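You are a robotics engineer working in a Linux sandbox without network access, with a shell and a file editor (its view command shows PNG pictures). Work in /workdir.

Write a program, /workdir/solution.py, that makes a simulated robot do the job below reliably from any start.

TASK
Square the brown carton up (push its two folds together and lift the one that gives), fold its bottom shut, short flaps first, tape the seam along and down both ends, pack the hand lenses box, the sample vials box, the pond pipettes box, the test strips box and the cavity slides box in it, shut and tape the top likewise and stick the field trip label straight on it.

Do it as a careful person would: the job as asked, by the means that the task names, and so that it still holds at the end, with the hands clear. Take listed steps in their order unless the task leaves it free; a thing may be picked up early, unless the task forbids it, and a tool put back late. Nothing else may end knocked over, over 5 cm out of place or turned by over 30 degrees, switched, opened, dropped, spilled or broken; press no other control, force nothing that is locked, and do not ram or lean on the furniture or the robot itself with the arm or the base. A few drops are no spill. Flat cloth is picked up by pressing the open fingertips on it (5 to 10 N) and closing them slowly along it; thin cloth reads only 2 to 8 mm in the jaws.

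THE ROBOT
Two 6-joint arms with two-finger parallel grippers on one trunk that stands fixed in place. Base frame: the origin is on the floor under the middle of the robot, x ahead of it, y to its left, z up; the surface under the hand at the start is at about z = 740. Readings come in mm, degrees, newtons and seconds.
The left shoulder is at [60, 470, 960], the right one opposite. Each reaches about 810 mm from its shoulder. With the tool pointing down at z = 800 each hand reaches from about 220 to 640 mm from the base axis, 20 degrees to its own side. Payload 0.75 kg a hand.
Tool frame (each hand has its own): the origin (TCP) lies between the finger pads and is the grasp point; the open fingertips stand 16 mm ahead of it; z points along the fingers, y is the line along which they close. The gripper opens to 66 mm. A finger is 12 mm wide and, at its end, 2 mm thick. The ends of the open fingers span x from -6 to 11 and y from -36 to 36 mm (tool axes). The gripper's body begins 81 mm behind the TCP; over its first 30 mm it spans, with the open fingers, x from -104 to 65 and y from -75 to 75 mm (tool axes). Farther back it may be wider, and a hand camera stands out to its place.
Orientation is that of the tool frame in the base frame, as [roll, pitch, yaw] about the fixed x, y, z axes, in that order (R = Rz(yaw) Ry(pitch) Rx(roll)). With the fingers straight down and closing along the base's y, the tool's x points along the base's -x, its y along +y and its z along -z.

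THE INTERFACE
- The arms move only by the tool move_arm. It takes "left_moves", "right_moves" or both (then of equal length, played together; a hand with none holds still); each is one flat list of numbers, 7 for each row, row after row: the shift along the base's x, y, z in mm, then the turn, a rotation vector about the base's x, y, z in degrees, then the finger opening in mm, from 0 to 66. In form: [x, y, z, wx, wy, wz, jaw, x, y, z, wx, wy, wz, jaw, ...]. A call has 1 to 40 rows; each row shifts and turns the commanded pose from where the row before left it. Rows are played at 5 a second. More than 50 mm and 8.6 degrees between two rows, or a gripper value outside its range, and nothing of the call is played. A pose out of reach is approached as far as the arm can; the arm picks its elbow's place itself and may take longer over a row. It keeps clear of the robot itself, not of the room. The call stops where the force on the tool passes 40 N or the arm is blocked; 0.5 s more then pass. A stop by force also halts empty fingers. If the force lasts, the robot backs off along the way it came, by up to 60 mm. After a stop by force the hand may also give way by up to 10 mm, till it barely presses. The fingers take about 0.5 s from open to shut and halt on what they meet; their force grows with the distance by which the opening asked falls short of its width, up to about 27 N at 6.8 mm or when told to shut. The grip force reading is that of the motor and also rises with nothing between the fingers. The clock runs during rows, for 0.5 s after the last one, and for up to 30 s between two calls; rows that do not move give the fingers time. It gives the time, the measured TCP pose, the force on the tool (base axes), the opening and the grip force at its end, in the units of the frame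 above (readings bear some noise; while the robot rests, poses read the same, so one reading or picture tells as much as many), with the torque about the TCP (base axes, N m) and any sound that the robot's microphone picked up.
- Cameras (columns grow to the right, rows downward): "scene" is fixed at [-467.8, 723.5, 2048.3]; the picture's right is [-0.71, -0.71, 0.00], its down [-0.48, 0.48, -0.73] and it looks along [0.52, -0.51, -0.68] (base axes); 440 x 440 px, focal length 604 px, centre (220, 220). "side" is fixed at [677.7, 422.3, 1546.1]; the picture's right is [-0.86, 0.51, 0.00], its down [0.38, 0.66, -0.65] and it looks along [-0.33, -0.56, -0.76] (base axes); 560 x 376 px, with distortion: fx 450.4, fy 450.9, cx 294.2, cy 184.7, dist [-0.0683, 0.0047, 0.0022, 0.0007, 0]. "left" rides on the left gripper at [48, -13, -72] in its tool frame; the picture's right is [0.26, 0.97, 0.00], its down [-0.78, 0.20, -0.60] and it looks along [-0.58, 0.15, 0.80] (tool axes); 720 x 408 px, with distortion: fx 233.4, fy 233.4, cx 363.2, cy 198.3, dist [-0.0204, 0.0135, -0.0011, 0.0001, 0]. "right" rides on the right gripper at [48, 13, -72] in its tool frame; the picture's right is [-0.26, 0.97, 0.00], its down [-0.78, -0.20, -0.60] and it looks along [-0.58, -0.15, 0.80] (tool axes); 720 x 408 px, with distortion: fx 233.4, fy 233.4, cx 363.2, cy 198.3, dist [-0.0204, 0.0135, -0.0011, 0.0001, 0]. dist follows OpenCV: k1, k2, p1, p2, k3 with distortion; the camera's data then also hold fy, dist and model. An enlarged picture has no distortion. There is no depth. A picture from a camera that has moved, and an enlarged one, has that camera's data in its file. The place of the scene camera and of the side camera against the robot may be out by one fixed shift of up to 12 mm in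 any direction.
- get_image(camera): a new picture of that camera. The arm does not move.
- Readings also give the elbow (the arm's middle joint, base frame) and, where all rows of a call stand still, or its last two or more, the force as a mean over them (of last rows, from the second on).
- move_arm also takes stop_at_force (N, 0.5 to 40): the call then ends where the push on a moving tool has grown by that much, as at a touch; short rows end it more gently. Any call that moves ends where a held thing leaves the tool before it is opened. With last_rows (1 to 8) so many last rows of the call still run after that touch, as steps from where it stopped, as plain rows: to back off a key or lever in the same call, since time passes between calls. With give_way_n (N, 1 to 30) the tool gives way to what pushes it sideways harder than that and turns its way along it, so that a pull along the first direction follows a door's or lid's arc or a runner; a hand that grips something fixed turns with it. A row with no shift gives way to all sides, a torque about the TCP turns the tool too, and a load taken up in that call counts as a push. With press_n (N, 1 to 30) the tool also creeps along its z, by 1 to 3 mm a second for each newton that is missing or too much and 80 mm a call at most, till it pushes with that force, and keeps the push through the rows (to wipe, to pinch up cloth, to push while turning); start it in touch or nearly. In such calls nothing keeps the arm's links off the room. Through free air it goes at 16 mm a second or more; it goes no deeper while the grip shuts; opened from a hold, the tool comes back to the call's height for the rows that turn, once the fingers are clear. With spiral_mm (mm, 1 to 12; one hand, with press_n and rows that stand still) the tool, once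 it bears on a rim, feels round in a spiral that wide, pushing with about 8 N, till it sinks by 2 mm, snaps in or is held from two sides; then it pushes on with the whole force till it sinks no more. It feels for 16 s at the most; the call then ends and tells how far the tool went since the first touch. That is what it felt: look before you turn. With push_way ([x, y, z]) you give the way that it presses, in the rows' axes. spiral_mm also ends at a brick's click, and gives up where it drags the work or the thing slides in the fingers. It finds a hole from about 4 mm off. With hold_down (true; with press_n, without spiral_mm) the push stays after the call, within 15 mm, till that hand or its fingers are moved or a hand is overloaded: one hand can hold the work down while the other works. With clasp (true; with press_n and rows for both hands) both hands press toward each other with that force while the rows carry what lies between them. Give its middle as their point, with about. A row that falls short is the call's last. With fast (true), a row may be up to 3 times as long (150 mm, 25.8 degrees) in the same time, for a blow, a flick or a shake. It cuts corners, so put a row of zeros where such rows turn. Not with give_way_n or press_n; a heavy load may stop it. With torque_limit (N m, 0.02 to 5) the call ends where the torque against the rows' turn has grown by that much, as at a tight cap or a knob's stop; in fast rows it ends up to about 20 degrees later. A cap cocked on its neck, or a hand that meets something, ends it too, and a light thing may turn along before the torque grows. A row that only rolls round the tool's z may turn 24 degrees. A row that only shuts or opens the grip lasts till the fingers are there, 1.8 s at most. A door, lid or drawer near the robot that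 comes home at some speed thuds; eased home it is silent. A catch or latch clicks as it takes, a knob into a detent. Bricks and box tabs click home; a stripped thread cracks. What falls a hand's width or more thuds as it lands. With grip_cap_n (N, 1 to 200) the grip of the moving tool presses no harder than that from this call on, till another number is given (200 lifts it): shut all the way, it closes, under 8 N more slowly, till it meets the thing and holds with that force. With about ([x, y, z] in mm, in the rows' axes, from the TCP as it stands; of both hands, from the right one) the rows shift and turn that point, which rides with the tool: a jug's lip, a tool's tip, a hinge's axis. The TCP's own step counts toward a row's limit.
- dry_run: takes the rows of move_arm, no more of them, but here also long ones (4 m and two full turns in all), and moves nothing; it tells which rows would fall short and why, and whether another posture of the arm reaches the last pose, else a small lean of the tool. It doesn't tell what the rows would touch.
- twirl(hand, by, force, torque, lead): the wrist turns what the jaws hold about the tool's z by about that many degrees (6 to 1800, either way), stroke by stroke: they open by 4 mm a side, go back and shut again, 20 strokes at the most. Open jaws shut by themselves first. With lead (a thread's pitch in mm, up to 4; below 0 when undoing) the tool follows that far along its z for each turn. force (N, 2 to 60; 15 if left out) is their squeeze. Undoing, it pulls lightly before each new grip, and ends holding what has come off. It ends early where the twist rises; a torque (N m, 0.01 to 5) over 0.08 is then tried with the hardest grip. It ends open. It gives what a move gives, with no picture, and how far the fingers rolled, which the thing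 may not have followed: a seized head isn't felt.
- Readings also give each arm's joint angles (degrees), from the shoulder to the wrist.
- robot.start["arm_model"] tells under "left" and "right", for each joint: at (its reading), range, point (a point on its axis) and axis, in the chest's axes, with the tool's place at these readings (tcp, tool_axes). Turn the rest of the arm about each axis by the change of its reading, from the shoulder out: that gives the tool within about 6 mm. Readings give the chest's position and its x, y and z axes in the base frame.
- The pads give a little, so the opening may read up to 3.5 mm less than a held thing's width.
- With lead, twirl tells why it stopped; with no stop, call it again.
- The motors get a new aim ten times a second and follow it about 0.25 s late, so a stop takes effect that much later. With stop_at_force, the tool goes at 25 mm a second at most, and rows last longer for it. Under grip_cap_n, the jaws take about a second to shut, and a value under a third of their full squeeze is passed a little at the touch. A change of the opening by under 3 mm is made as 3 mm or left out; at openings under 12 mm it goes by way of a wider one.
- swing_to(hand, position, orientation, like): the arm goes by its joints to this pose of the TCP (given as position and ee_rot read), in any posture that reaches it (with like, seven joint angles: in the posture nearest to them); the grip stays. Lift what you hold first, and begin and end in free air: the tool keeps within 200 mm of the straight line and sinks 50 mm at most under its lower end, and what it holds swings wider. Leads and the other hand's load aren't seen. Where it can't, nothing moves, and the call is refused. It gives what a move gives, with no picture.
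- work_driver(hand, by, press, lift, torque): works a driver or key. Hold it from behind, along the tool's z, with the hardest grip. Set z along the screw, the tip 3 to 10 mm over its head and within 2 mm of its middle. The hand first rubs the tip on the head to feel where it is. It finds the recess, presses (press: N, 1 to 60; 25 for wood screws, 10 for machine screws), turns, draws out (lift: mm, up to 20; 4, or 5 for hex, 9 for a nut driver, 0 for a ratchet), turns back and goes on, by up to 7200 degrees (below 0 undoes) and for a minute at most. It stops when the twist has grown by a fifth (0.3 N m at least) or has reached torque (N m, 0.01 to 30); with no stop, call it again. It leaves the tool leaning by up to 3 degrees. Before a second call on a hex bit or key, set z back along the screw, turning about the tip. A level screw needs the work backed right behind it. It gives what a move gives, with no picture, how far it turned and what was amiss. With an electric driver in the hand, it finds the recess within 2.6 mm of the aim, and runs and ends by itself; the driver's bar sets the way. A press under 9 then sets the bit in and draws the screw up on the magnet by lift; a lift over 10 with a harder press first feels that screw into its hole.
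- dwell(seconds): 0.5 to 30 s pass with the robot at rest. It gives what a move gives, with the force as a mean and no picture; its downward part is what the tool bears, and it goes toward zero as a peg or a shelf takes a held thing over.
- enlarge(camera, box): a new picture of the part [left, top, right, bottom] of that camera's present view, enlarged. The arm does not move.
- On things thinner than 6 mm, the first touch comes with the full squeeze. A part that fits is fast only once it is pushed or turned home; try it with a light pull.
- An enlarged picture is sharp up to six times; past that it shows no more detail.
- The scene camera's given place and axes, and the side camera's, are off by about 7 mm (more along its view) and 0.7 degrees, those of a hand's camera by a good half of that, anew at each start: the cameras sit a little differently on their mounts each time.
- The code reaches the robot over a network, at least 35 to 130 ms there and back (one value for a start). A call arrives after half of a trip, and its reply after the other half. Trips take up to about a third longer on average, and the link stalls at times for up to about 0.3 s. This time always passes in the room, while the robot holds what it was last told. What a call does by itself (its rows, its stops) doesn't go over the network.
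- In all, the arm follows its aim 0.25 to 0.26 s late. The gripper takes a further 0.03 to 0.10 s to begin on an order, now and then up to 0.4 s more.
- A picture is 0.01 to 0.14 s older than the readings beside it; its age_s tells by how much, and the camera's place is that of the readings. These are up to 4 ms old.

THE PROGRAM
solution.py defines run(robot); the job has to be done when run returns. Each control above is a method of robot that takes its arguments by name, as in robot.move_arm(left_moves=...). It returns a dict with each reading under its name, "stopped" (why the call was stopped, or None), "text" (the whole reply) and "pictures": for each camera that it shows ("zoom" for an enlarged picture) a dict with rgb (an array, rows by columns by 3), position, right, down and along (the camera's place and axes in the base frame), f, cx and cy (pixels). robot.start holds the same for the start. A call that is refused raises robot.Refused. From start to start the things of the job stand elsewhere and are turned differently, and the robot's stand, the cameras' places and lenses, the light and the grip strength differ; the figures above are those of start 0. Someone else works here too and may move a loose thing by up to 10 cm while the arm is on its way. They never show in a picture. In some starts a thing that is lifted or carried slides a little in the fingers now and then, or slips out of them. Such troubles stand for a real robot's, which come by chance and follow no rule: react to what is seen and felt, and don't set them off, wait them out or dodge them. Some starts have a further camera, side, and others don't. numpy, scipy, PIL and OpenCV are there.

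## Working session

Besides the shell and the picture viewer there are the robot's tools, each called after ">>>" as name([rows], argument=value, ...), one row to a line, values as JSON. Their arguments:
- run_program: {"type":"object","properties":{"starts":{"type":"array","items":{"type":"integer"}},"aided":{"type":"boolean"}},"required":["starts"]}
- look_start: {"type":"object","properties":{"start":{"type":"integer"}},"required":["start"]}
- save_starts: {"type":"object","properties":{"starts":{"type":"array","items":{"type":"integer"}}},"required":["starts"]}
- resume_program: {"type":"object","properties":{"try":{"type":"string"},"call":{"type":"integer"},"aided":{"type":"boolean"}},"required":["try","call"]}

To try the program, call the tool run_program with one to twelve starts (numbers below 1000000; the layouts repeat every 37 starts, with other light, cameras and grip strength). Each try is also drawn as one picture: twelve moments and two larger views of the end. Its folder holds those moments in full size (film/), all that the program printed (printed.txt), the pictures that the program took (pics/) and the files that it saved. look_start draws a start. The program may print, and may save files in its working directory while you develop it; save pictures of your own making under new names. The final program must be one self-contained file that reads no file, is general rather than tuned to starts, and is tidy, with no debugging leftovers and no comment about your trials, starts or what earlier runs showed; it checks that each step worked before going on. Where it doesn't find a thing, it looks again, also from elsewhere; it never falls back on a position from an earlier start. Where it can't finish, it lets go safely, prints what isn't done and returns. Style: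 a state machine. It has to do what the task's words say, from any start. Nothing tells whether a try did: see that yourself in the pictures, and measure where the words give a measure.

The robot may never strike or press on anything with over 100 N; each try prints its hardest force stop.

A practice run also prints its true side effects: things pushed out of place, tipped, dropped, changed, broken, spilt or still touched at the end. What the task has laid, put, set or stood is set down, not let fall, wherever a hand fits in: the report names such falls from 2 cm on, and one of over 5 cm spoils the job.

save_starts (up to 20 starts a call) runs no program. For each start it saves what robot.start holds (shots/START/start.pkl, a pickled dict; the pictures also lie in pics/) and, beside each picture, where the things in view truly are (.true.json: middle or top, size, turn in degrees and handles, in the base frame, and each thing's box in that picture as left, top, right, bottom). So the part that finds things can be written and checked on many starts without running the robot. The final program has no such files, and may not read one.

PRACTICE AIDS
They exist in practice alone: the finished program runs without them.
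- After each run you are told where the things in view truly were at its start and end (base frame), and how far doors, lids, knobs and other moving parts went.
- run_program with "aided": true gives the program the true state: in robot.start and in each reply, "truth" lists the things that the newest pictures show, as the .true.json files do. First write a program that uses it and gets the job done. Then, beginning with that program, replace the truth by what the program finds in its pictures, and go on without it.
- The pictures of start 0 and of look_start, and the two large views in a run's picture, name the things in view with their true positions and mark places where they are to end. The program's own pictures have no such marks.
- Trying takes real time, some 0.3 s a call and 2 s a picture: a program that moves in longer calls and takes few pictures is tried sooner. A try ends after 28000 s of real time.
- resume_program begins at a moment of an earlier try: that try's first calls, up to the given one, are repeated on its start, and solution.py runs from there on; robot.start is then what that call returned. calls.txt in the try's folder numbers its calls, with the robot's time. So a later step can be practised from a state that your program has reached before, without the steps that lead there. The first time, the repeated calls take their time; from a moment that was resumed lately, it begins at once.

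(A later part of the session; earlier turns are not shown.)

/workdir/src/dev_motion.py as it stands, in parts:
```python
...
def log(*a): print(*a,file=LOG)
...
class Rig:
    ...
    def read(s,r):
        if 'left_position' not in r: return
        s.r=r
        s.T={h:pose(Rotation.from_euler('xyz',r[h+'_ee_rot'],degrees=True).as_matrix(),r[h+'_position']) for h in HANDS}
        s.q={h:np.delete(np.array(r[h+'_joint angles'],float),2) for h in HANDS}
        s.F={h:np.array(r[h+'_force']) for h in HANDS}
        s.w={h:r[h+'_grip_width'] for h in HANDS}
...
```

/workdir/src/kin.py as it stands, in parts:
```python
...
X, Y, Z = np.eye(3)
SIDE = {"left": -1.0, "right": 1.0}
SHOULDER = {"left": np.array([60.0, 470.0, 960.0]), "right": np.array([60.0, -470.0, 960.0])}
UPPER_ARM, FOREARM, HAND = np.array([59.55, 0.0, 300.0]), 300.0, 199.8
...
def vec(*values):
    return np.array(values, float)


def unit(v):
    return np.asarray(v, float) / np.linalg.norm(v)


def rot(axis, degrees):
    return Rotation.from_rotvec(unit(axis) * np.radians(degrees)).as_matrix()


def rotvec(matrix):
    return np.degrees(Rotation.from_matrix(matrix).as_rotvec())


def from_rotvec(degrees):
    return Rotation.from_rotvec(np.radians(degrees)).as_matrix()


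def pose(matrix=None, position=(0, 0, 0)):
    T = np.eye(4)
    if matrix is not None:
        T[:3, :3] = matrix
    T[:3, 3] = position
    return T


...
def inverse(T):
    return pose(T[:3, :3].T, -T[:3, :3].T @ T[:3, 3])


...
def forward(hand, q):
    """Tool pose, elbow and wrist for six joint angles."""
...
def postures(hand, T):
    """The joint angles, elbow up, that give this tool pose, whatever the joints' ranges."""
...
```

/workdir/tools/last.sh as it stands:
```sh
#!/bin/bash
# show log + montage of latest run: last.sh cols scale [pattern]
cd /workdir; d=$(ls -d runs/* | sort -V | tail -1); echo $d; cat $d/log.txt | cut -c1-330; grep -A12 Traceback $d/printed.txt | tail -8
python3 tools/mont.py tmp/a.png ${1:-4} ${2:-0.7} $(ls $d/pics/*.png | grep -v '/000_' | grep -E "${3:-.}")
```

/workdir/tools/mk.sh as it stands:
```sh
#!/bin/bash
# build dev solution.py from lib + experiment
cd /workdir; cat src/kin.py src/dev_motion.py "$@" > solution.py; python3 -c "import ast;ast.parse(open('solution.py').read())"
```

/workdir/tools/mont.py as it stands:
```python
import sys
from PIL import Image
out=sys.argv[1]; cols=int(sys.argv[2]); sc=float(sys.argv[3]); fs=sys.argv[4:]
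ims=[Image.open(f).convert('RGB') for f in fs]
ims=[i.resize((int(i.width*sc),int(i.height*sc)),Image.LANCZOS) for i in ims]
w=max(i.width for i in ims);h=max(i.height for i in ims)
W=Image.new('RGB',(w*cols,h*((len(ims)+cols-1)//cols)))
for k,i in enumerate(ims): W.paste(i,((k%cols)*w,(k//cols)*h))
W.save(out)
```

>>> run_program(starts=[24,8])

```text
start 24: the program ran to its end; ended at 303 s after 220 calls; force stops 0; side effects: none; picture: runs/008_start24/film.png
truly, at the start (base frame, mm): brown carton middle [365.0, -126.0, 743.0], turned -98.0 degrees; hand lenses box middle [345.0, 168.0, 756.0], turned -35.0 degrees; brown carton inside top [325.0, -121.0, 815.0], turned -98.0 degrees; sample vials box middle [367.0, 62.0, 758.0], turned 82.0 degrees; pond pipettes box middle [400.0, 298.0, 754.0], turned 165.0 degrees; test strips box middle [228.0, 116.0, 753.0], turned -122.0 degrees; cavity slides box middle [550.0, 163.0, 751.0], turned 166.0 degrees; field trip label middle [555.0, -47.0, 815.0], turned -96.0 degrees; brown carton left wall middle [370.0, -92.0, 750.0], turned to 2.0 degrees (shut 90.0, open 0.0); brown carton back wall middle [344.0, -265.0, 752.0], turned to 178.0 degrees (shut 90.0, open 0.0); brown carton front top flap middle [445.0, -138.0, 743.0], turned to 0.0 degrees (shut 90.0, open 0.0); brown carton left top flap middle [446.0, -103.0, 750.0], turned to 0.0 degrees (shut 90.0, open 0.0); brown carton back top flap middle [425.0, -277.0, 752.0], turned to 0.0 degrees (shut 90.0, open 0.0); brown carton front bottom flap middle [284.0, -114.0, 743.0], turned to 0.0 degrees (shut 90.0, open 0.0); brown carton left bottom flap middle [293.0, -80.0, 750.0], turned to 0.0 degrees (shut 90.0, open 0.0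); brown carton back bottom flap middle [264.0, -253.0, 752.0], turned to 0.0 degrees (shut 90.0, open 0.0)
truly, at the end (base frame, mm): brown carton middle [365.0, -126.0, 743.0], turned -98.0 degrees; hand lenses box middle [345.0, 168.0, 756.0], turned -35.0 degrees; brown carton inside top [325.0, -121.0, 815.0], turned -98.0 degrees; sample vials box middle [367.0, 62.0, 758.0], turned 82.0 degrees; pond pipettes box middle [400.0, 298.0, 754.0], turned 165.0 degrees; test strips box middle [228.0, 116.0, 753.0], turned -122.0 degrees; cavity slides box middle [550.0, 163.0, 751.0], turned 166.0 degrees; field trip label middle [555.0, -47.0, 815.0], turned -96.0 degrees; red tape gun middle [378.0, -518.0, 769.0], turned 15.0 degrees; brown carton right wall middle [339.0, -300.0, 746.0], turned to 2.0 degrees (shut 90.0, open 0.0); brown carton right bottom flap middle [262.0, -288.0, 746.0], turned to -0.0 degrees (shut 90.0, open 0.0); brown carton right top flap middle [416.0, -311.0, 746.0], turned to -0.0 degrees (shut 90.0, open 0.0); brown carton back wall middle [344.0, -265.0, 752.0], turned to 178.0 degrees (shut 90.0, open 0.0); brown carton back bottom flap middle [264.0, -253.0, 752.0], turned to 0.0 degrees (shut 90.0, open 0.0); brown carton back top flap middle [425.0, -277.0, 752.0], turned to 0.0 degrees (shut 90.0, open 0.0)
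truly, parts that move: brown carton left wall turns from 90 (shut) to 0 (open) degrees: 2 at the start, 2 to 2 on the way, 2 at the end; brown carton back wall turns from 90 (shut) to 0 (open) degrees: 178 at the start, 178 to 178 on the way, 178 at the end; brown carton front top flap turns from 90 (shut) to 0 (open) degrees: 0 at the start, 0 to 0 on the way, 0 at the end; brown carton left top flap turns from 90 (shut) to 0 (open) degrees: 0 at the start, 0 to 0 on the way, 0 at the end; brown carton back top flap turns from 90 (shut) to 0 (open) degrees: 0 at the start, 0 to 0 on the way, 0 at the end; brown carton front bottom flap turns from 90 (shut) to 0 (open) degrees: 0 at the start, 0 to 0 on the way, 0 at the end; brown carton left bottom flap turns from 90 (shut) to 0 (open) degrees: 0 at the start, 0 to 0 on the way, 0 at the end; brown carton back bottom flap turns from 90 (shut) to 0 (open) degrees: 0 at the start, 0 to 0 on the way, 0 at the end

start 8: the program ran to its end; ended at 284 s after 220 calls; force stops 0; side effects: none; picture: runs/008_start8/film.png
truly, at the start (base frame, mm): brown carton middle [390.0, -133.0, 743.0], turned -90.0 degrees; hand lenses box middle [283.0, 62.0, 756.0], turned -134.0 degrees; brown carton inside top [350.0, -133.0, 815.0], turned -90.0 degrees; sample vials box middle [438.0, 75.0, 757.0], turned 179.0 degrees; pond pipettes box middle [421.0, 240.0, 754.0], turned -88.0 degrees; test strips box middle [286.0, 250.0, 753.0], turned -109.0 degrees; cavity slides box middle [590.0, 115.0, 751.0], turned 120.0 degrees; field trip label middle [598.0, -108.0, 815.0], turned -90.0 degrees; brown carton back wall middle [390.0, -273.0, 752.0], turned to 178.0 degrees (shut 90.0, open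 0.0); brown carton back top flap middle [471.0, -273.0, 752.0], turned to 0.0 degrees (shut 90.0, open 0.0); brown carton front top flap middle [471.0, -133.0, 743.0], turned to 0.0 degrees (shut 90.0, open 0.0); brown carton left wall middle [390.0, -98.0, 750.0], turned to 2.0 degrees (shut 90.0, open 0.0); brown carton back bottom flap middle [309.0, -273.0, 752.0], turned to 0.0 degrees (shut 90.0, open 0.0); brown carton left top flap middle [467.0, -98.0, 750.0], turned to 0.0 degrees (shut 90.0, open 0.0); brown carton front bottom flap middle [309.0, -133.0, 743.0], turned to 0.0 degrees (shut 90.0, open 0.0); brown carton left bottom flap middle [313.0, -98.0, 750.0], turned to 0.0 degrees (shut 90.0, open 0.0)
truly, at the end (base frame, mm): brown carton middle [390.0, -133.0, 743.0], turned -90.0 degrees; hand lenses box middle [283.0, 62.0, 756.0], turned -134.0 degrees; brown carton inside top [350.0, -133.0, 815.0], turned -90.0 degrees; sample vials box middle [438.0, 75.0, 757.0], turned 179.0 degrees; pond pipettes box middle [421.0, 240.0, 754.0], turned -88.0 degrees; test strips box middle [286.0, 250.0, 753.0], turned -109.0 degrees; cavity slides box middle [590.0, 115.0, 751.0], turned 120.0 degrees; field trip label middle [598.0, -108.0, 815.0], turned -90.0 degrees; red tape gun middle [439.0, -519.0, 769.0], turned 10.0 degrees; brown carton right bottom flap middle [313.0, -308.0, 746.0], turned to -0.0 degrees (shut 90.0, open 0.0); brown carton right wall middle [390.0, -308.0, 746.0], turned to 2.0 degrees (shut 90.0, open 0.0); brown carton back bottom flap middle [309.0, -273.0, 752.0], turned to 0.0 degrees (shut 90.0, open 0.0); brown carton back wall middle [390.0, -273.0, 752.0], turned to 178.0 degrees (shut 90.0, open 0.0); brown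 carton back top flap middle [471.0, -273.0, 752.0], turned to 0.0 degrees (shut 90.0, open 0.0)
truly, parts that move: brown carton back wall turns from 90 (shut) to 0 (open) degrees: 178 at the start, 178 to 178 on the way, 178 at the end; brown carton back top flap turns from 90 (shut) to 0 (open) degrees: 0 at the start, 0 to 0 on the way, 0 at the end; brown carton front top flap turns from 90 (shut) to 0 (open) degrees: 0 at the start, 0 to 0 on the way, 0 at the end; brown carton left wall turns from 90 (shut) to 0 (open) degrees: 2 at the start, 2 to 2 on the way, 2 at the end; brown carton back bottom flap turns from 90 (shut) to 0 (open) degrees: 0 at the start, 0 to 0 on the way, 0 at the end; brown carton left top flap turns from 90 (shut) to 0 (open) degrees: 0 at the start, 0 to 0 on the way, 0 at the end; brown carton front bottom flap turns from 90 (shut) to 0 (open) degrees: 0 at the start, 0 to 0 on the way, 0 at the end; brown carton left bottom flap turns from 90 (shut) to 0 (open) degrees: 0 at the start, 0 to 0 on the way, 0 at the end
```

```bash
cd /workdir; ls runs; d=$(ls -d runs/* | sort -V | tail -1); head -12 $d/log.txt; grep -c refused $d/log.txt; grep refused $d/log.txt | head -3; python3 tools/mont.py tmp/a.png 4 0.5 $(ls $d/pics/*.png | grep -v '/000_' | awk 'NR%6==0')
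```

```text
003_start1
004_start7
005_start0
006_start2
007_start24
008_start24
008_start8
1 t 2.2 l p[ 299.5  419.7 1054.5] e[-0.5 -0.3  4.5][-0.4  0.3  0. ] F[ 6.7 -1.3  2.9] w66.0 
2 swing 4.0 right [ 421.  -257.1  981.6] [ 31.9  26.9  69.1  -3.  104.  -33.1] 
5 swing 7.1 right [ 368.9 -329.  1005.1] [ 33.3 -11.1 115.1 -16.8  63.9 -56.7] 
8 swing 10.9 right [ 312.3 -376.1 1013.9] [-19.6  12.5 130.   67.6 110.5   4.5] 
11 swing 15.6 right [ 284.3 -168.8 1047.8] [ 79.1  16.2  94.3 -57.9 104.9 -47.4] 
14 swing 18.6 right [ 402.4 -271.5 1028.9] [ 36.7  -4.3 103.8 -14.8  63.2 -93.2] 
17 swing 21.6 right [ 399.4 -190.4 1049.1] [ 50.5  23.5  63.8 -25.7 104.7 -55.1] 
20 swing 25.6 right [ 309.4 -348.5  943.9] [ 55.6 -25.6 162.  -96.   43.5   9.4] 
23 swing 29.5 right [ 267.5 -168.   933.3] [ 59.7  26.5  83.1  -7.9 102.2  20. ] 
26 swing 35.3 right [ 340.2   48.5 1004. ] [ 79.6  42.   59.3 112.1 -79.4  50.8] 
29 swing 41.0 right [332.4 -95.9 952.2] [ 42.7  36.2  63.2  27.3 101.4  76.9] 
32 swing 46.7 right [ 353.1 -287.6 1056.8] [   1.9  -13.   125.2 -114.   -71.2  -96. ] 
0
```

View /workdir/tmp/a.png

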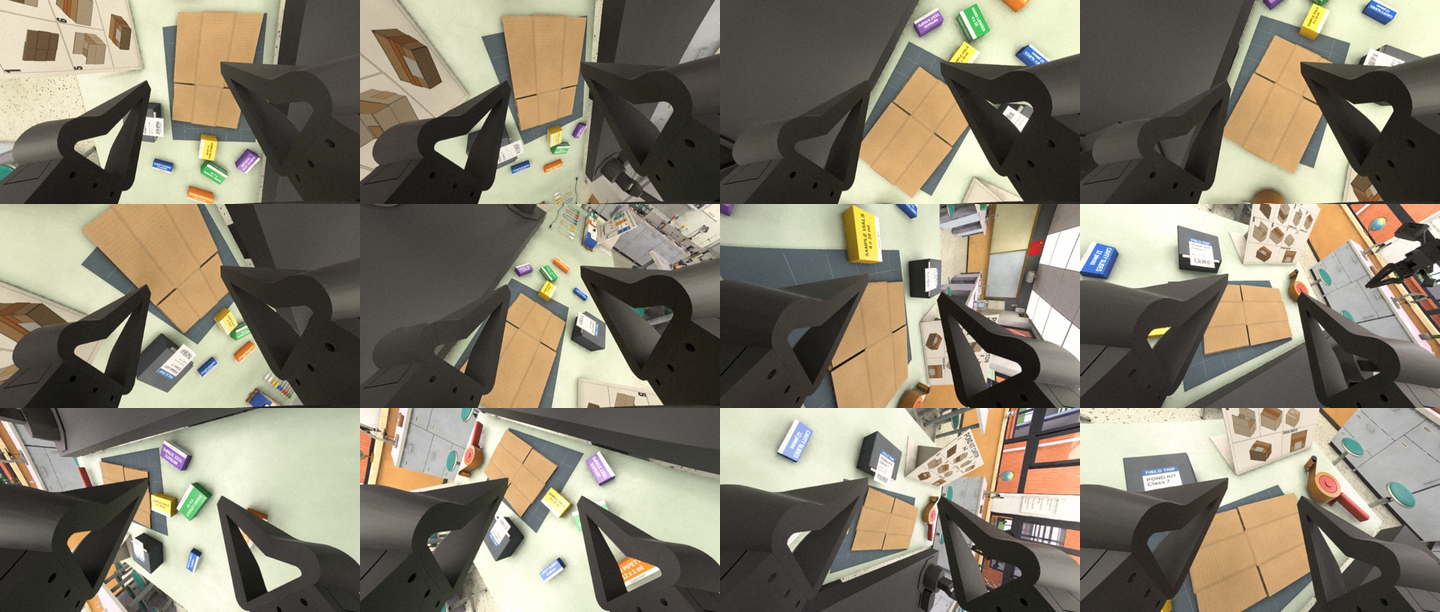

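```bash
cd /workdir; cat > tools/calfit.py <<'E'
import sys,glob,pickle,json,cv2
exec(open('/workdir/src/kin.py').read())
from scipy.optimize import least_squares
from scipy.ndimage import map_coordinates
sys.path.insert(0,'/workdir/tools'); from lay import truth
np.set_printoptions(precision=2,suppress=True,linewidth=200)
def load(d):
    pk=sorted(glob.glob(d+'/pics/*.pkl')); pn=sorted(f for f in glob.glob(d+'/pics/*.png') if '/000_' not in f)
    out=[]
    for a,b in zip(pk,pn):
        x=pickle.load(open(a,'rb')); x['rgb']=cv2.imread(b)[...,::-1].copy(); p=x['pic']
        R=np.column_stack([p['right'],p['down'],p['along']]); x['C']=pose(Rotation.from_matrix(R).as_matrix(),p['position']); out.append(x)
    return out
def proj(p,C,P):
    c=(P-C[:3,3])@C[:3,:3]; z=np.maximum(c[:,2],1); u=c[:,0]/z; v=c[:,1]/z; r=np.minimum(u*u+v*v,6); k=p['dist']
    g=1+k[0]*r+k[1]*r*r
    return np.stack([p['cx']+p['f']*(u*g+2*k[2]*u*v+k[3]*(r+2*u*u)),p['cy']+p['f']*(v*g+k[2]*(r+2*v*v)+2*k[3]*u*v)],1)
if __name__=='__main__':
    d=sys.argv[1]; D=load(d)
    sift=cv2.SIFT_create(3000,contrastThreshold=0.015)
    for h in('left','right'):
        S=[x for x in D if x['cam']==h]
        m=(np.percentile([x['rgb'].mean(2) for x in S],90,axis=0)<125).astype('u1'); m=cv2.dilate(m,np.ones((15,15)))
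        for x in S:
            g=cv2.resize(cv2.cvtColor(x['rgb'],cv2.COLOR_RGB2GRAY),None,fx=1,fy=1)
            k,de=sift.detectAndCompute(g,(1-m)*255); uv=np.array([a.pt for a in k]); p=x['pic']
            de=np.sqrt(de/de.sum(1,keepdims=True))
            n=cv2.undistortPointsIter(uv[:,None],np.array([[p['f'],0,p['cx']],[0,p['f'],p['cy']],[0,0,1]]),p['dist'],None,None,(3,50,1e-9))[:,0]
            x['ray']=np.c_[n,np.ones(len(n))]; x['ray']/=np.linalg.norm(x['ray'],axis=1,keepdims=True); x['de']=de; x['n']=n
    M=[]
    for i,a in enumerate(D):
        for j in range(i):
            b=D[j]; s=a['de']@b['de'].T; o=np.argsort(-s,1)[:,:2]; r=np.arange(len(s))
            d1=np.sqrt(np.maximum(2-2*s[r,o[:,0]],0)); d2=np.sqrt(np.maximum(2-2*s[r,o[:,1]],0))
            ok=(d1<0.8*d2)&(s.argmax(0)[o[:,0]]==r); ia=r[ok]; ib=o[ok,0]
            if len(ia)<15: continue
            ra=a['ray'][ia]@a['C'][:3,:3].T; rb=b['ray'][ib]@b['C'][:3,:3].T; t=unit(a['C'][:3,3]-b['C'][:3,3])
            ok=np.abs(np.cross(ra,rb)@t)<0.15; ia=ia[ok]; ib=ib[ok]
            if len(ia)<15: continue
            E,inl=cv2.findEssentialMat(a['n'][ia],b['n'][ib],np.eye(3),cv2.RANSAC,0.999,1.0/233)
            if inl is None or inl.sum()<15: continue
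            inl=inl[:,0]>0; M.append((i,j,ia[inl][:150],ib[inl][:150]))
    print(len(M),sum(len(m[2]) for m in M))
    for x in D: x.pop('de')
    pickle.dump((D,M),open(d+'/matches.pkl','wb'))
E
time python3 tools/calfit.py runs/008_start24; python3 tools/calfit.py runs/008_start8
```

```text
1044 36500
819 27498
real	1m8.990s
user	2m10.441s
sys	0m1.403s
```

```bash
cd /workdir; cat > tools/calba.py <<'E'
import sys; sys.path.insert(0,'/workdir/tools')
from calfit import *
d=sys.argv[1]; D,M=pickle.load(open(d+'/matches.pkl','rb'))
I=np.concatenate([[m[0]]*len(m[2]) for m in M]); J=np.concatenate([[m[1]]*len(m[2]) for m in M])
A=np.concatenate([D[m[0]]['ray'][m[2]] for m in M]); B=np.concatenate([D[m[1]]['ray'][m[3]] for m in M])
R0=np.array([x['C'][:3,:3] for x in D]); t0=np.array([x['C'][:3,3] for x in D]); N=len(D)
def res(Ri,ti,Rj,tj):
    a=np.einsum('nij,nj->ni',Ri,A); b=np.einsum('nij,nj->ni',Rj,B); t=ti-tj
    ca=np.cross(t,a); cb=np.cross(t,b)
    return (ca*b).sum(1)/np.sqrt((ca*ca).sum(1)+(cb*cb).sum(1))*233
p=np.zeros((N,6))
import scipy.sparse as sp
def poses(p): return Rotation.from_rotvec(np.radians(p[:,:3])).as_matrix()@R0,t0+p[:,3:]
for sc in [20,10,10,5,3,2,1,1,.6,.6,.5,.5,.5,.5,.5,.5]:
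    R,t=poses(p); r=res(R[I],t[I],R[J],t[J]); w=1/(1+(r/sc)**2)/max(sc,.4)
    rows=[];cols=[];vals=[]
    for k in range(6):
        q=p.copy(); q[:,k]+=1e-3; R2,t2=poses(q)
        for idx,rr in((I,res(R2[I],t2[I],R[J],t[J])),(J,res(R[I],t[I],R2[J],t2[J]))):
            rows.append(np.arange(len(r)));cols.append(idx*6+k);vals.append((rr-r)/1e-3*w)
    Jm=sp.csr_matrix((np.concatenate(vals),(np.concatenate(rows),np.concatenate(cols))),shape=(len(r),N*6))
    pr=np.tile([1/4]*3+[1/8]*3,N)**2
    H=(Jm.T@Jm).toarray()+np.diag(pr); p-=np.linalg.solve(H,Jm.T@(r*w)+pr*p.ravel()).reshape(N,6)
print('med',np.median(abs(r)),(abs(r)<1).mean())
R,t=poses(p)
cnt=np.bincount(I[abs(r)<1],minlength=N)+np.bincount(J[abs(r)<1],minlength=N)
for i,x in enumerate(D):
    x['Ct']=pose(R[i],t[i]); x['cnt']=cnt[i]; h=x['cam']; T=x['T'][h]
    x['Tt']=x['Ct']@inverse(x['C'])@T
    if len(sys.argv)>2 and i%2==0: print(h[0],cnt[i],x['q'][h].round(),'rot',rotvec(T[:3,:3].T@x['Tt'][:3,:3]).round(1),'dp',(x['Tt'][:3,3]-T[:3,3]).round(1))
pickle.dump([{k:v for k,v in x.items() if k not in('rgb','ray','n')} for x in D],open(d+'/poses.pkl','wb'))
E
python3 tools/calba.py runs/008_start24 v; python3 tools/calba.py runs/008_start8
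```

```text
med 0.17149073161563788 0.9484109589041095
r 614 [ 32.  27.  69.  -3. 104. -33.] rot [-4.  -2.7  2.1] dp [0.2 6.3 2.6]
r 464 [-20.  13. 130.  68. 110.   5.] rot [-5.6  0.5 -2. ] dp [11.1 -3.1  0.9]
r 838 [ 37.  -4. 104. -15.  63. -93.] rot [-0.4 -3.1  5.1] dp [-5.1  5.7 -1.9]
r 360 [ 56. -26. 162. -96.  43.  10.] rot [-2.4  3.6  5.7] dp [ 0.8 -4.3 -3.8]
r 925 [ 80.  42.  59. 112. -79.  51.] rot [ 1.9 -3.2  3.6] dp [  9.2  -2.7 -13.2]
r 686 [   2.  -13.  125. -114.  -72.  -96.] rot [-4.2  4.6  2.2] dp [11.8 -3.2  6.4]
r 1332 [ 30.  19.  70.  28. 101.  44.] rot [-3.7  2.1  1.3] dp [ 3.2 -1.8  6.7]
r 1004 [ 37.  -3. 108.  32.  79.  66.] rot [-2.6  3.4  2.8] dp [5.2 4.1 6.6]
r 668 [24.  5. 92. 32. 92. 74.] rot [-2.1  3.9  1.8] dp [1.9 2.1 6.8]
r 537 [-26. -29. 150.  78.  96.  41.] rot [-4.5  3.4 -0.5] dp [ 5.6 -1.5  3.2]
r 548 [ 31.  14.  92.   1.  84. -23.] rot [-4.  -2.   3.5] dp [0.1 7.  3. ]
r 195 [ 31.   8. 100.  14.  98.   7.] rot [-4.9 -0.1  2. ] dp [4.3 9.8 4.1]
r 557 [ 10.   7. 101.  48.  81.  85.] rot [-1.3  4.6  2.1] dp [ 3.1  0.2 10.1]
r 493 [ 53.  27.  74.   4.  78. 124.] rot [2.2 2.9 3.9] dp [ 2.4 -1.6  6.2]
r 811 [ -4. -13. 143.  96.  60.  62.] rot [-2.6  5.1  2.5] dp [ 3.6 -5.4  7.7]
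r 1002 [ 35.  -1. 111. -37.  36. -90.] rot [-1.5 -1.   6.3] dp [-5.3 -3.1 -4.5]
r 507 [ 16.  32.  72.   8. 114. -54.] rot [-2.9 -4.5  0.7] dp [3.9 8.6 4.3]
r 785 [33. 14. 97. 37. 71. 70.] rot [-2.3  4.   3.2] dp [ 7.8 -1.3  9. ]
l 2024 [ 30.  30.  64.  30. 100. -11.] rot [-1.1 -5.  -0.3] dp [ 0.6 -7.9 -1.4]
l 898 [ 73.  39.  68. 116. -44.  77.] rot [ 3.7 -1.  -0.9] dp [-3.2 25.3 -1. ]
l 1595 [ 41.  14.  99.  23.  67. -32.] rot [-2.7 -4.6 -0.6] dp [ 3.1 -4.8  0.5]
l 868 [ 80.  30.  92. 100. -41.  66.] rot [ 3.7 -1.8 -1. ] dp [ 3.2 21.8  4.6]
l 1166 [ 21.  15.  98.  51. 104.   2.] rot [-0.3 -4.9 -0.4] dp [ 5.8 -7.1 -6.5]
l 974 [ 14.  21. 116. -77. -60. -90.] rot [-5.3 -0.  -0.6] dp [-12.   -1.8  11.6]
l 1222 [ 26.  33.  60.  16. 103. -42.] rot [-3.6 -4.1 -0.3] dp [ 0.9 -7.6 -2. ]
l 2159 [ 54.   6. 102. -19.  44. -85.] rot [-5.3 -1.2 -0.8] dp [-4.1 -5.4  3.8]
l 1523 [ 52.  12.  90. -33.  53. -74.] rot [-5.2 -2.  -0.9] dp [-7.2 -7.8  2.2]
l 1034 [ 18.  41.  54.  71. 113.  56.] rot [ 2.9 -2.9 -0.3] dp [ 3.6 -9.9 -1.7]
l 1792 [  16.   20.   98. -105.  -82. -141.] rot [-3.3  3.5 -0.4] dp [-18.8   2.5   9.9]
l 1843 [  57.    5.  118. -110.   20.  -10.] rot [-1.6 -5.  -1.1] dp [-17.3   1.3 -11.1]
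l 1088 [ 37.  20. 103. -70. -36. -89.] rot [-5.4 -0.3 -0.9] dp [-16.1   1.3   8.1]
l 732 [ 77.  37.  88.  95. -47.  80.] rot [ 4.1 -0.7 -1. ] dp [ 0.7 22.1  7.9]
l 1892 [ 72.  10. 131.  43. -48. 142.] rot [ 2.5  3.5 -0.9] dp [ 2.  14.5 13. ]
l 1546 [  44.  -14.  143.    5.  -18. -135.] rot [-4.   2.8 -0.5] dp [0.8 5.4 9.6]
l 1387 [ 13.  33.  86.  71. 106.  29.] rot [ 1.6 -4.2 -0.5] dp [ 6.7 -6.7 -5.2]
l 1699 [ 62.  -2. 112. -26.  64.  -8.] rot [-0.8 -5.4 -0.9] dp [-6.6 -9.7 -3.7]
med 0.14388113241325315 0.9617063059131573
```

```bash
cd /workdir; cat > tools/calmodel.py <<'E'
import sys; sys.path.insert(0,'/workdir/tools')
from calfit import *
def grav(h,q):
    s=SIDE[h]; R1=rot(Z,s*q[0]); R2=R1@rot(Y,q[1]); e=SHOULDER[h]+R2@UPPER_ARM; R3=R2@rot(Y,q[2]); w=e+R3[:,2]*300
    R4=R3@rot(Z,s*q[3]); R5=R4@rot(Y,q[4]); R6=R5@rot(Z,s*q[5])
    ms=[(0.8,SHOULDER[h]+R2@vec(20,0,210),1),(0.32,e+R3[:,2]*105,2),(0.41,e+R3[:,2]*251,3),(0.115,w+R5[:,2]*47,4),(0.55,w+R6@vec(-8,0,90),5)]
    ax=[(s*Z,SHOULDER[h]),(R1[:,1],SHOULDER[h]),(R1[:,1],e),(s*R3[:,2],w),(R4[:,1],w),(s*R5[:,2],w)]
    return np.array([sum(a@np.cross(c-p,vec(0,0,-9.81*m))/1000 for m,c,k in ms if k>=j) for j,(a,p) in enumerate(ax)])
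def fit(d,use,verbose=False):
    D=[x for x in pickle.load(open(d+'/poses.pkl','rb')) if x['cnt']>250]
    for x in D:
        h=x['cam']; x['qq']=min(postures(h,x['T'][h]),key=lambda q:abs(q-x['q'][h]).sum()); x['g']=grav(h,x['qq']); x['M']=inverse(x['T'][h])@x['C']
    names=dict(off=6,flex=6,back=6,cam=6,sin=6,cos=6,sc=6)
    n=sum(names[k] for k in use)
    def un(p,h):
        p=p[7+n*(h=='right'):][:n]; o={}
        for k in names:
            if k in use: o[k]=p[:6];p=p[6:]
            else: o[k]=np.zeros(6)
        return o
    def f(p,raw=False):
        out=[]; G=pose(from_rotvec(p[:3]),p[3:6])
        for x in D:
            h=x['cam'];o=un(p,h);q=x['qq']
            qt=q+o['off']+o['flex']*x['g']+o['back']*np.tanh(x['g']/0.03)+o['sin']*np.sin(np.radians(q))+o['cos']*np.cos(np.radians(q))+o['sc']*q/100
            C=forward(h,qt)[0]@x['M']@pose(from_rotvec(o['cam'][:3]),o['cam'][3:])
            Ct=x['Ct'].copy(); Ct[:3,3]=(Ct[:3,3]-(400,-100,900))*(1+p[6]/100); Ct=G@Ct; Ct[:3,3]+=(400,-100,900)
            out.append(np.r_[rotvec(Ct[:3,:3]@C[:3,:3].T)*4,Ct[:3,3]-C[:3,3]])
        if raw: return np.array(out)
        return np.r_[np.ravel(out),p*0.05]
    r=least_squares(f,np.zeros(7+2*n),loss='soft_l1',max_nfev=15); e=f(r.x,True)
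    print(d,use,'rms rot',np.sqrt((e[:,:3]**2).sum(1).mean()).round(2)/4,'pos',np.sqrt((e[:,3:]**2).sum(1).mean()).round(2),'G',r.x[:7])
    for h in('left','right'): print('  ',h,{k:v for k,v in un(r.x,h).items() if k in use})
    return D,e
if __name__=='__main__':
  for d in sys.argv[1:]:
    for use in (['off','cam'],['off','cam','flex'],['off','cam','flex','back']): D,e=fit(d,use)
    print(np.array([x['g'] for x in D]).min(0),np.array([x['g'] for x in D]).max(0))
E
time python3 tools/calmodel.py runs/008_start24 runs/008_start8 | sed 's/array//g'
```

```text
runs/008_start24 ['off', 'cam'] rms rot 0.1875 pos 1.2 G [ -0.35   0.49  -0.06   1.04 -10.2    6.23   1.75]
   left {'off': ([ 0.73, -0.65,  0.37,  0.72, -4.55, 13.58]), 'cam': ([-0.48, -7.26, 10.13,  9.19, -1.88, -5.25])}
   right {'off': ([-2.62, -0.59, -0.13,  4.06,  1.44,  0.87]), 'cam': ([-0.18,  0.02, -0.2 , -1.94,  4.89, -5.81])}
runs/008_start24 ['off', 'cam', 'flex'] rms rot 0.175 pos 1.18 G [ -0.34   0.43  -0.06   1.09 -10.03   6.85   1.78]
   left {'off': ([ 0.72, -0.8 ,  0.21,  0.65, -4.52,  7.98]), 'flex': ([ 0.  ,  0.01,  0.06, -0.19, -0.33,  0.17]), 'cam': ([-0.52, -3.93,  5.62,  3.81, -2.29, -5.81])}
   right {'off': ([-2.6 , -0.66, -0.13,  4.03,  1.44, -0.96]), 'flex': ([ 0.  ,  0.01, -0.  , -0.4 , -0.52, -0.39]), 'cam': ([-0.26, -1.06,  1.3 , -0.31,  4.96, -5.9 ])}
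runs/008_start24 ['off', 'cam', 'flex', 'back'] rms rot 0.17 pos 1.14 G [ -0.36   0.46  -0.07   1.06 -10.15   6.61   1.78]
   left {'off': ([ 0.74, -0.37,  0.09,  0.68, -4.52, 22.35]), 'flex': ([-0.  ,  0.01,  0.06,  0.06, -0.25,  2.32]), 'back': ([ 0.  , -0.37,  0.09, -0.07, -0.03, -0.09]), 'cam': ([ -0.54, -12.55,  17.1 ,  17.27,  -0.06,  -4.07])}
   right {'off': ([-2.61, -0.33, -0.05,  4.03,  1.44, -1.75]), 'flex': ([-0.  ,  0.01, -0.01, -0.46, -0.36,  0.89]), 'back': ([ 0.  , -0.33, -0.05,  0.03, -0.03, -0.03]), 'cam': ([-0.26, -1.53,  1.92,  0.36,  4.96, -5.91])}
[ 0.    0.77  1.75 -0.47 -0.45 -0.03] [0.   8.61 3.58 0.47 0.49 0.03]
runs/008_start8 ['off', 'cam'] rms rot 0.0925 pos 0.67 G [ 0.71 -0.61  0.04  3.59  8.48  0.27  0.43]
   left {'off': ([-1.17, -0.5 ,  0.08,  2.54,  1.3 ,  8.47]), 'cam': ([ 0.09, -6.16,  8.5 ,  8.78, -0.18, -2.23])}
   right {'off': ([ 0.89, -0.22, -0.06, -2.06, -0.38, -2.69]), 'cam': ([ 0.36, -1.61,  2.53,  7.47,  0.73,  5.5 ])}
runs/008_start8 ['off', 'cam', 'flex'] rms rot 0.1925 pos 2.09 G [ 0.39 -0.47 -0.23  0.94  2.66  0.85  0.5 ]
   left {'off': ([-0.73, -0.11,  0.09,  2.67,  1.34, -0.94]), 'flex': ([ 0.  , -0.03, -0.13, -0.38, -0.29, -0.05]), 'cam': ([ 0.06, -0.53,  0.73,  0.06, -0.94, -0.58])}
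   right {'off': ([ 0.66, -1.02, -0.03, -2.14, -0.56,  1.43]), 'flex': ([-0.  ,  0.07,  0.3 ,  0.37,  0.19, -0.01]), 'cam': ([ 0.4 ,  0.79, -0.77,  2.92,  0.32,  0.65])}
runs/008_start8 ['off', 'cam', 'flex', 'back'] rms rot 0.1025 pos 0.83 G [ 0.61 -0.64 -0.01  3.07  7.11  1.43  0.54]
   left {'off': ([-1.08, -0.26,  0.05,  2.52,  1.32, -1.  ]), 'flex': ([ 0.  , -0.  , -0.04, -0.07, -0.16, -0.  ]), 'back': ([ 0.  , -0.26,  0.05, -0.04, -0.01, -0.  ]), 'cam': ([ 0.07, -0.53,  0.82,  0.13, -0.77, -2.51])}
   right {'off': ([ 0.86, -0.24, -0.13, -2.15, -0.43,  1.81]), 'flex': ([ 0.  ,  0.02,  0.13, -0.11, -0.38,  0.03]), 'back': ([-0.  , -0.24, -0.13,  0.01,  0.02, -0.03]), 'cam': ([ 0.34,  1.07, -1.06,  3.77,  0.38,  3.25])}
[ 0.    0.75  2.28 -0.47 -0.43 -0.03] [0.   8.61 3.58 0.47 0.49 0.03]
real	0m45.019s
user	0m48.250s
sys	0m0.206s
```

```bash
cd /workdir
cat > tools/caldirect.py <<'E'
import sys; sys.path.insert(0,'/workdir/tools')
from calmodel import *
def prep(d):
    D,M=pickle.load(open(d+'/matches.pkl','rb'))
    for x in D:
        h=x['cam']; x['qq']=min(postures(h,x['T'][h]),key=lambda q:abs(q-x['q'][h]).sum()); x['g']=grav(h,x['qq']); x['M']=inverse(x['T'][h])@x['C']
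    return D,M
def model(x,o):
    return forward(x['cam'],x['qq']+o[:6]+o[12:18]*x['g']+o[18:24]*np.tanh(x['g']/.03))[0]
def solve(D,M,sel,sig):
    M=[m for m in M if m[0] in sel and m[1] in sel]
    I=np.concatenate([[m[0]]*len(m[2]) for m in M]); J=np.concatenate([[m[1]]*len(m[2]) for m in M])
    A=np.concatenate([D[m[0]]['ray'][m[2]] for m in M]); B=np.concatenate([D[m[1]]['ray'][m[3]] for m in M])
    def res(p):
        C=np.tile(np.eye(4),(len(D),1,1))
        for i in sel:
            x=D[i]; o=p.reshape(2,-1)[int(x['cam']=='right')]; C[i]=model(x,o)@x['M']@pose(from_rotvec(o[6:9]),o[9:12])
        a=np.einsum('nij,nj->ni',C[I,:3,:3],A); b=np.einsum('nij,nj->ni',C[J,:3,:3],B); t=C[I,:3,3]-C[J,:3,3]
        ca=np.cross(t,a); cb=np.cross(t,b)
        return (ca*b).sum(1)/np.sqrt((ca*ca).sum(1)+(cb*cb).sum(1))*233
    sig=np.tile(sig,2); p=np.zeros(len(sig)); act=np.where(sig>0)[0]
    for sc in [20,10,5,3,2,1,1,.6,.6,.5,.5]:
        r=res(p); w=1/np.sqrt(1+(r/sc)**2)**1.5/max(sc,1.5)
        Jm=np.stack([(res(p+np.eye(len(p))[k]*1e-3)-r)/1e-3*w for k in act],1)
        H=Jm.T@Jm+np.diag(1/sig[act]**2); p[act]-=np.linalg.solve(H,Jm.T@(r*w)+p[act]/sig[act]**2)
    return p.reshape(2,-1),np.median(abs(r)),len(r)
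S0=[2,1,1,3,3,3]+[.3]*3+[3]*3
if __name__=='__main__':
  for d in sys.argv[1:]:
    D,M=prep(d); al=list(range(len(D)))
    for sig in (S0+[0]*12,S0+[0,.3,.3,1,1,0]+[0,0,0,.3,.3,.3]):
        p,m,n=solve(D,M,al,np.array(sig,float)); print(d,m,n); print(p)
    full=p; rng=np.random.default_rng(0)
    for k in (5,7,10):
      out=[]
      for t in range(4):
        sel=list(rng.choice(36,k,replace=False))+list(36+rng.choice(36,k,replace=False))
        p,m,n=solve(D,M,sel,np.array(S0+[0]*12,float))
        e=np.array([model(x,p[int(x['cam']=='right')])[:3,3]-model(x,full[int(x['cam']=='right')])[:3,3] for x in D])
        out.append((n,round(float(np.sqrt((e**2).sum(1).mean())),1),round(float(np.sqrt(((e-e.mean(0))**2).sum(1).mean())),1)))
      print(k,out)
E
time python3 tools/caldirect.py runs/008_start24 runs/008_start8
```

```text
runs/008_start24 0.315659300825503 36500
[[ 0.54 -0.18  0.11  0.75 -4.54  1.15 -0.5   0.26  0.2  -3.01 -2.8  -5.68  0.    0.    0.    0.    0.    0.    0.    0.    0.    0.    0.    0.  ]
 [-2.71 -0.09 -0.42  3.96  1.42  0.68 -0.19 -0.1  -0.06 -1.57  4.7  -4.93  0.    0.    0.    0.    0.    0.    0.    0.    0.    0.    0.    0.  ]]
runs/008_start24 0.2962916884558887 36500
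[[ 0.63 -0.41  0.18  0.81 -4.54  1.17 -0.45  0.22  0.18 -2.78 -2.74 -5.34  0.    0.01  0.03  0.77  0.29  0.    0.    0.    0.   -0.11 -0.03  0.11]
 [-2.61 -0.46 -0.08  3.98  1.41  0.71 -0.16 -0.06 -0.03 -1.76  4.68 -4.79  0.    0.04 -0.04  0.17  0.14  0.    0.    0.    0.    0.02  0.01  0.02]]
5 [(418, 3.7, 2.1), (482, 2.0, 1.5), (426, 2.5, 1.5), (690, 3.5, 1.7)]
7 [(1116, 1.8, 1.2), (1407, 1.1, 0.9), (1116, 1.5, 0.8), (1472, 2.2, 1.5)]
10 [(2312, 1.5, 0.9), (2382, 2.0, 1.2), (2462, 1.8, 0.6), (2826, 2.0, 1.1)]
runs/008_start8 0.17907327657601146 27498
[[-1.16 -0.31 -0.1   2.5   1.29 -2.02  0.09  0.1   0.11 -1.01 -0.97 -1.85  0.    0.    0.    0.    0.    0.    0.    0.    0.    0.    0.    0.  ]
 [ 0.77 -0.21 -0.   -2.06 -0.39  0.32  0.37  0.17  0.08  5.11  0.61  6.21  0.    0.    0.    0.    0.    0.    0.    0.    0.    0.    0.    0.  ]]
runs/008_start8 0.1735349312856975 27498
[[-1.16 -0.48  0.02  2.52  1.29 -2.02  0.12  0.09  0.1  -0.97 -0.91 -1.72  0.    0.01 -0.01  0.19  0.15  0.    0.    0.    0.   -0.02 -0.02  0.04]
 [ 0.81 -0.21  0.   -2.06 -0.4   0.32  0.37  0.17  0.08  5.09  0.58  6.23  0.    0.    0.   -0.05 -0.11  0.    0.    0.    0.    0.01  0.02 -0.01]]
5 [(354, 3.2, 2.7), (320, 3.5, 2.7), (299, 3.3, 2.3), (509, 4.0, 3.3)]
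7 [(697, 3.0, 2.0), (1048, 1.6, 1.2), (921, 1.7, 0.8), (1032, 2.1, 1.4)]
10 [(1915, 0.8, 0.5), (1608, 1.5, 1.1), (1913, 0.9, 0.4), (2171, 1.1, 0.9)]
real	0m30.367s
user	0m31.902s
sys	0m0.365s
```

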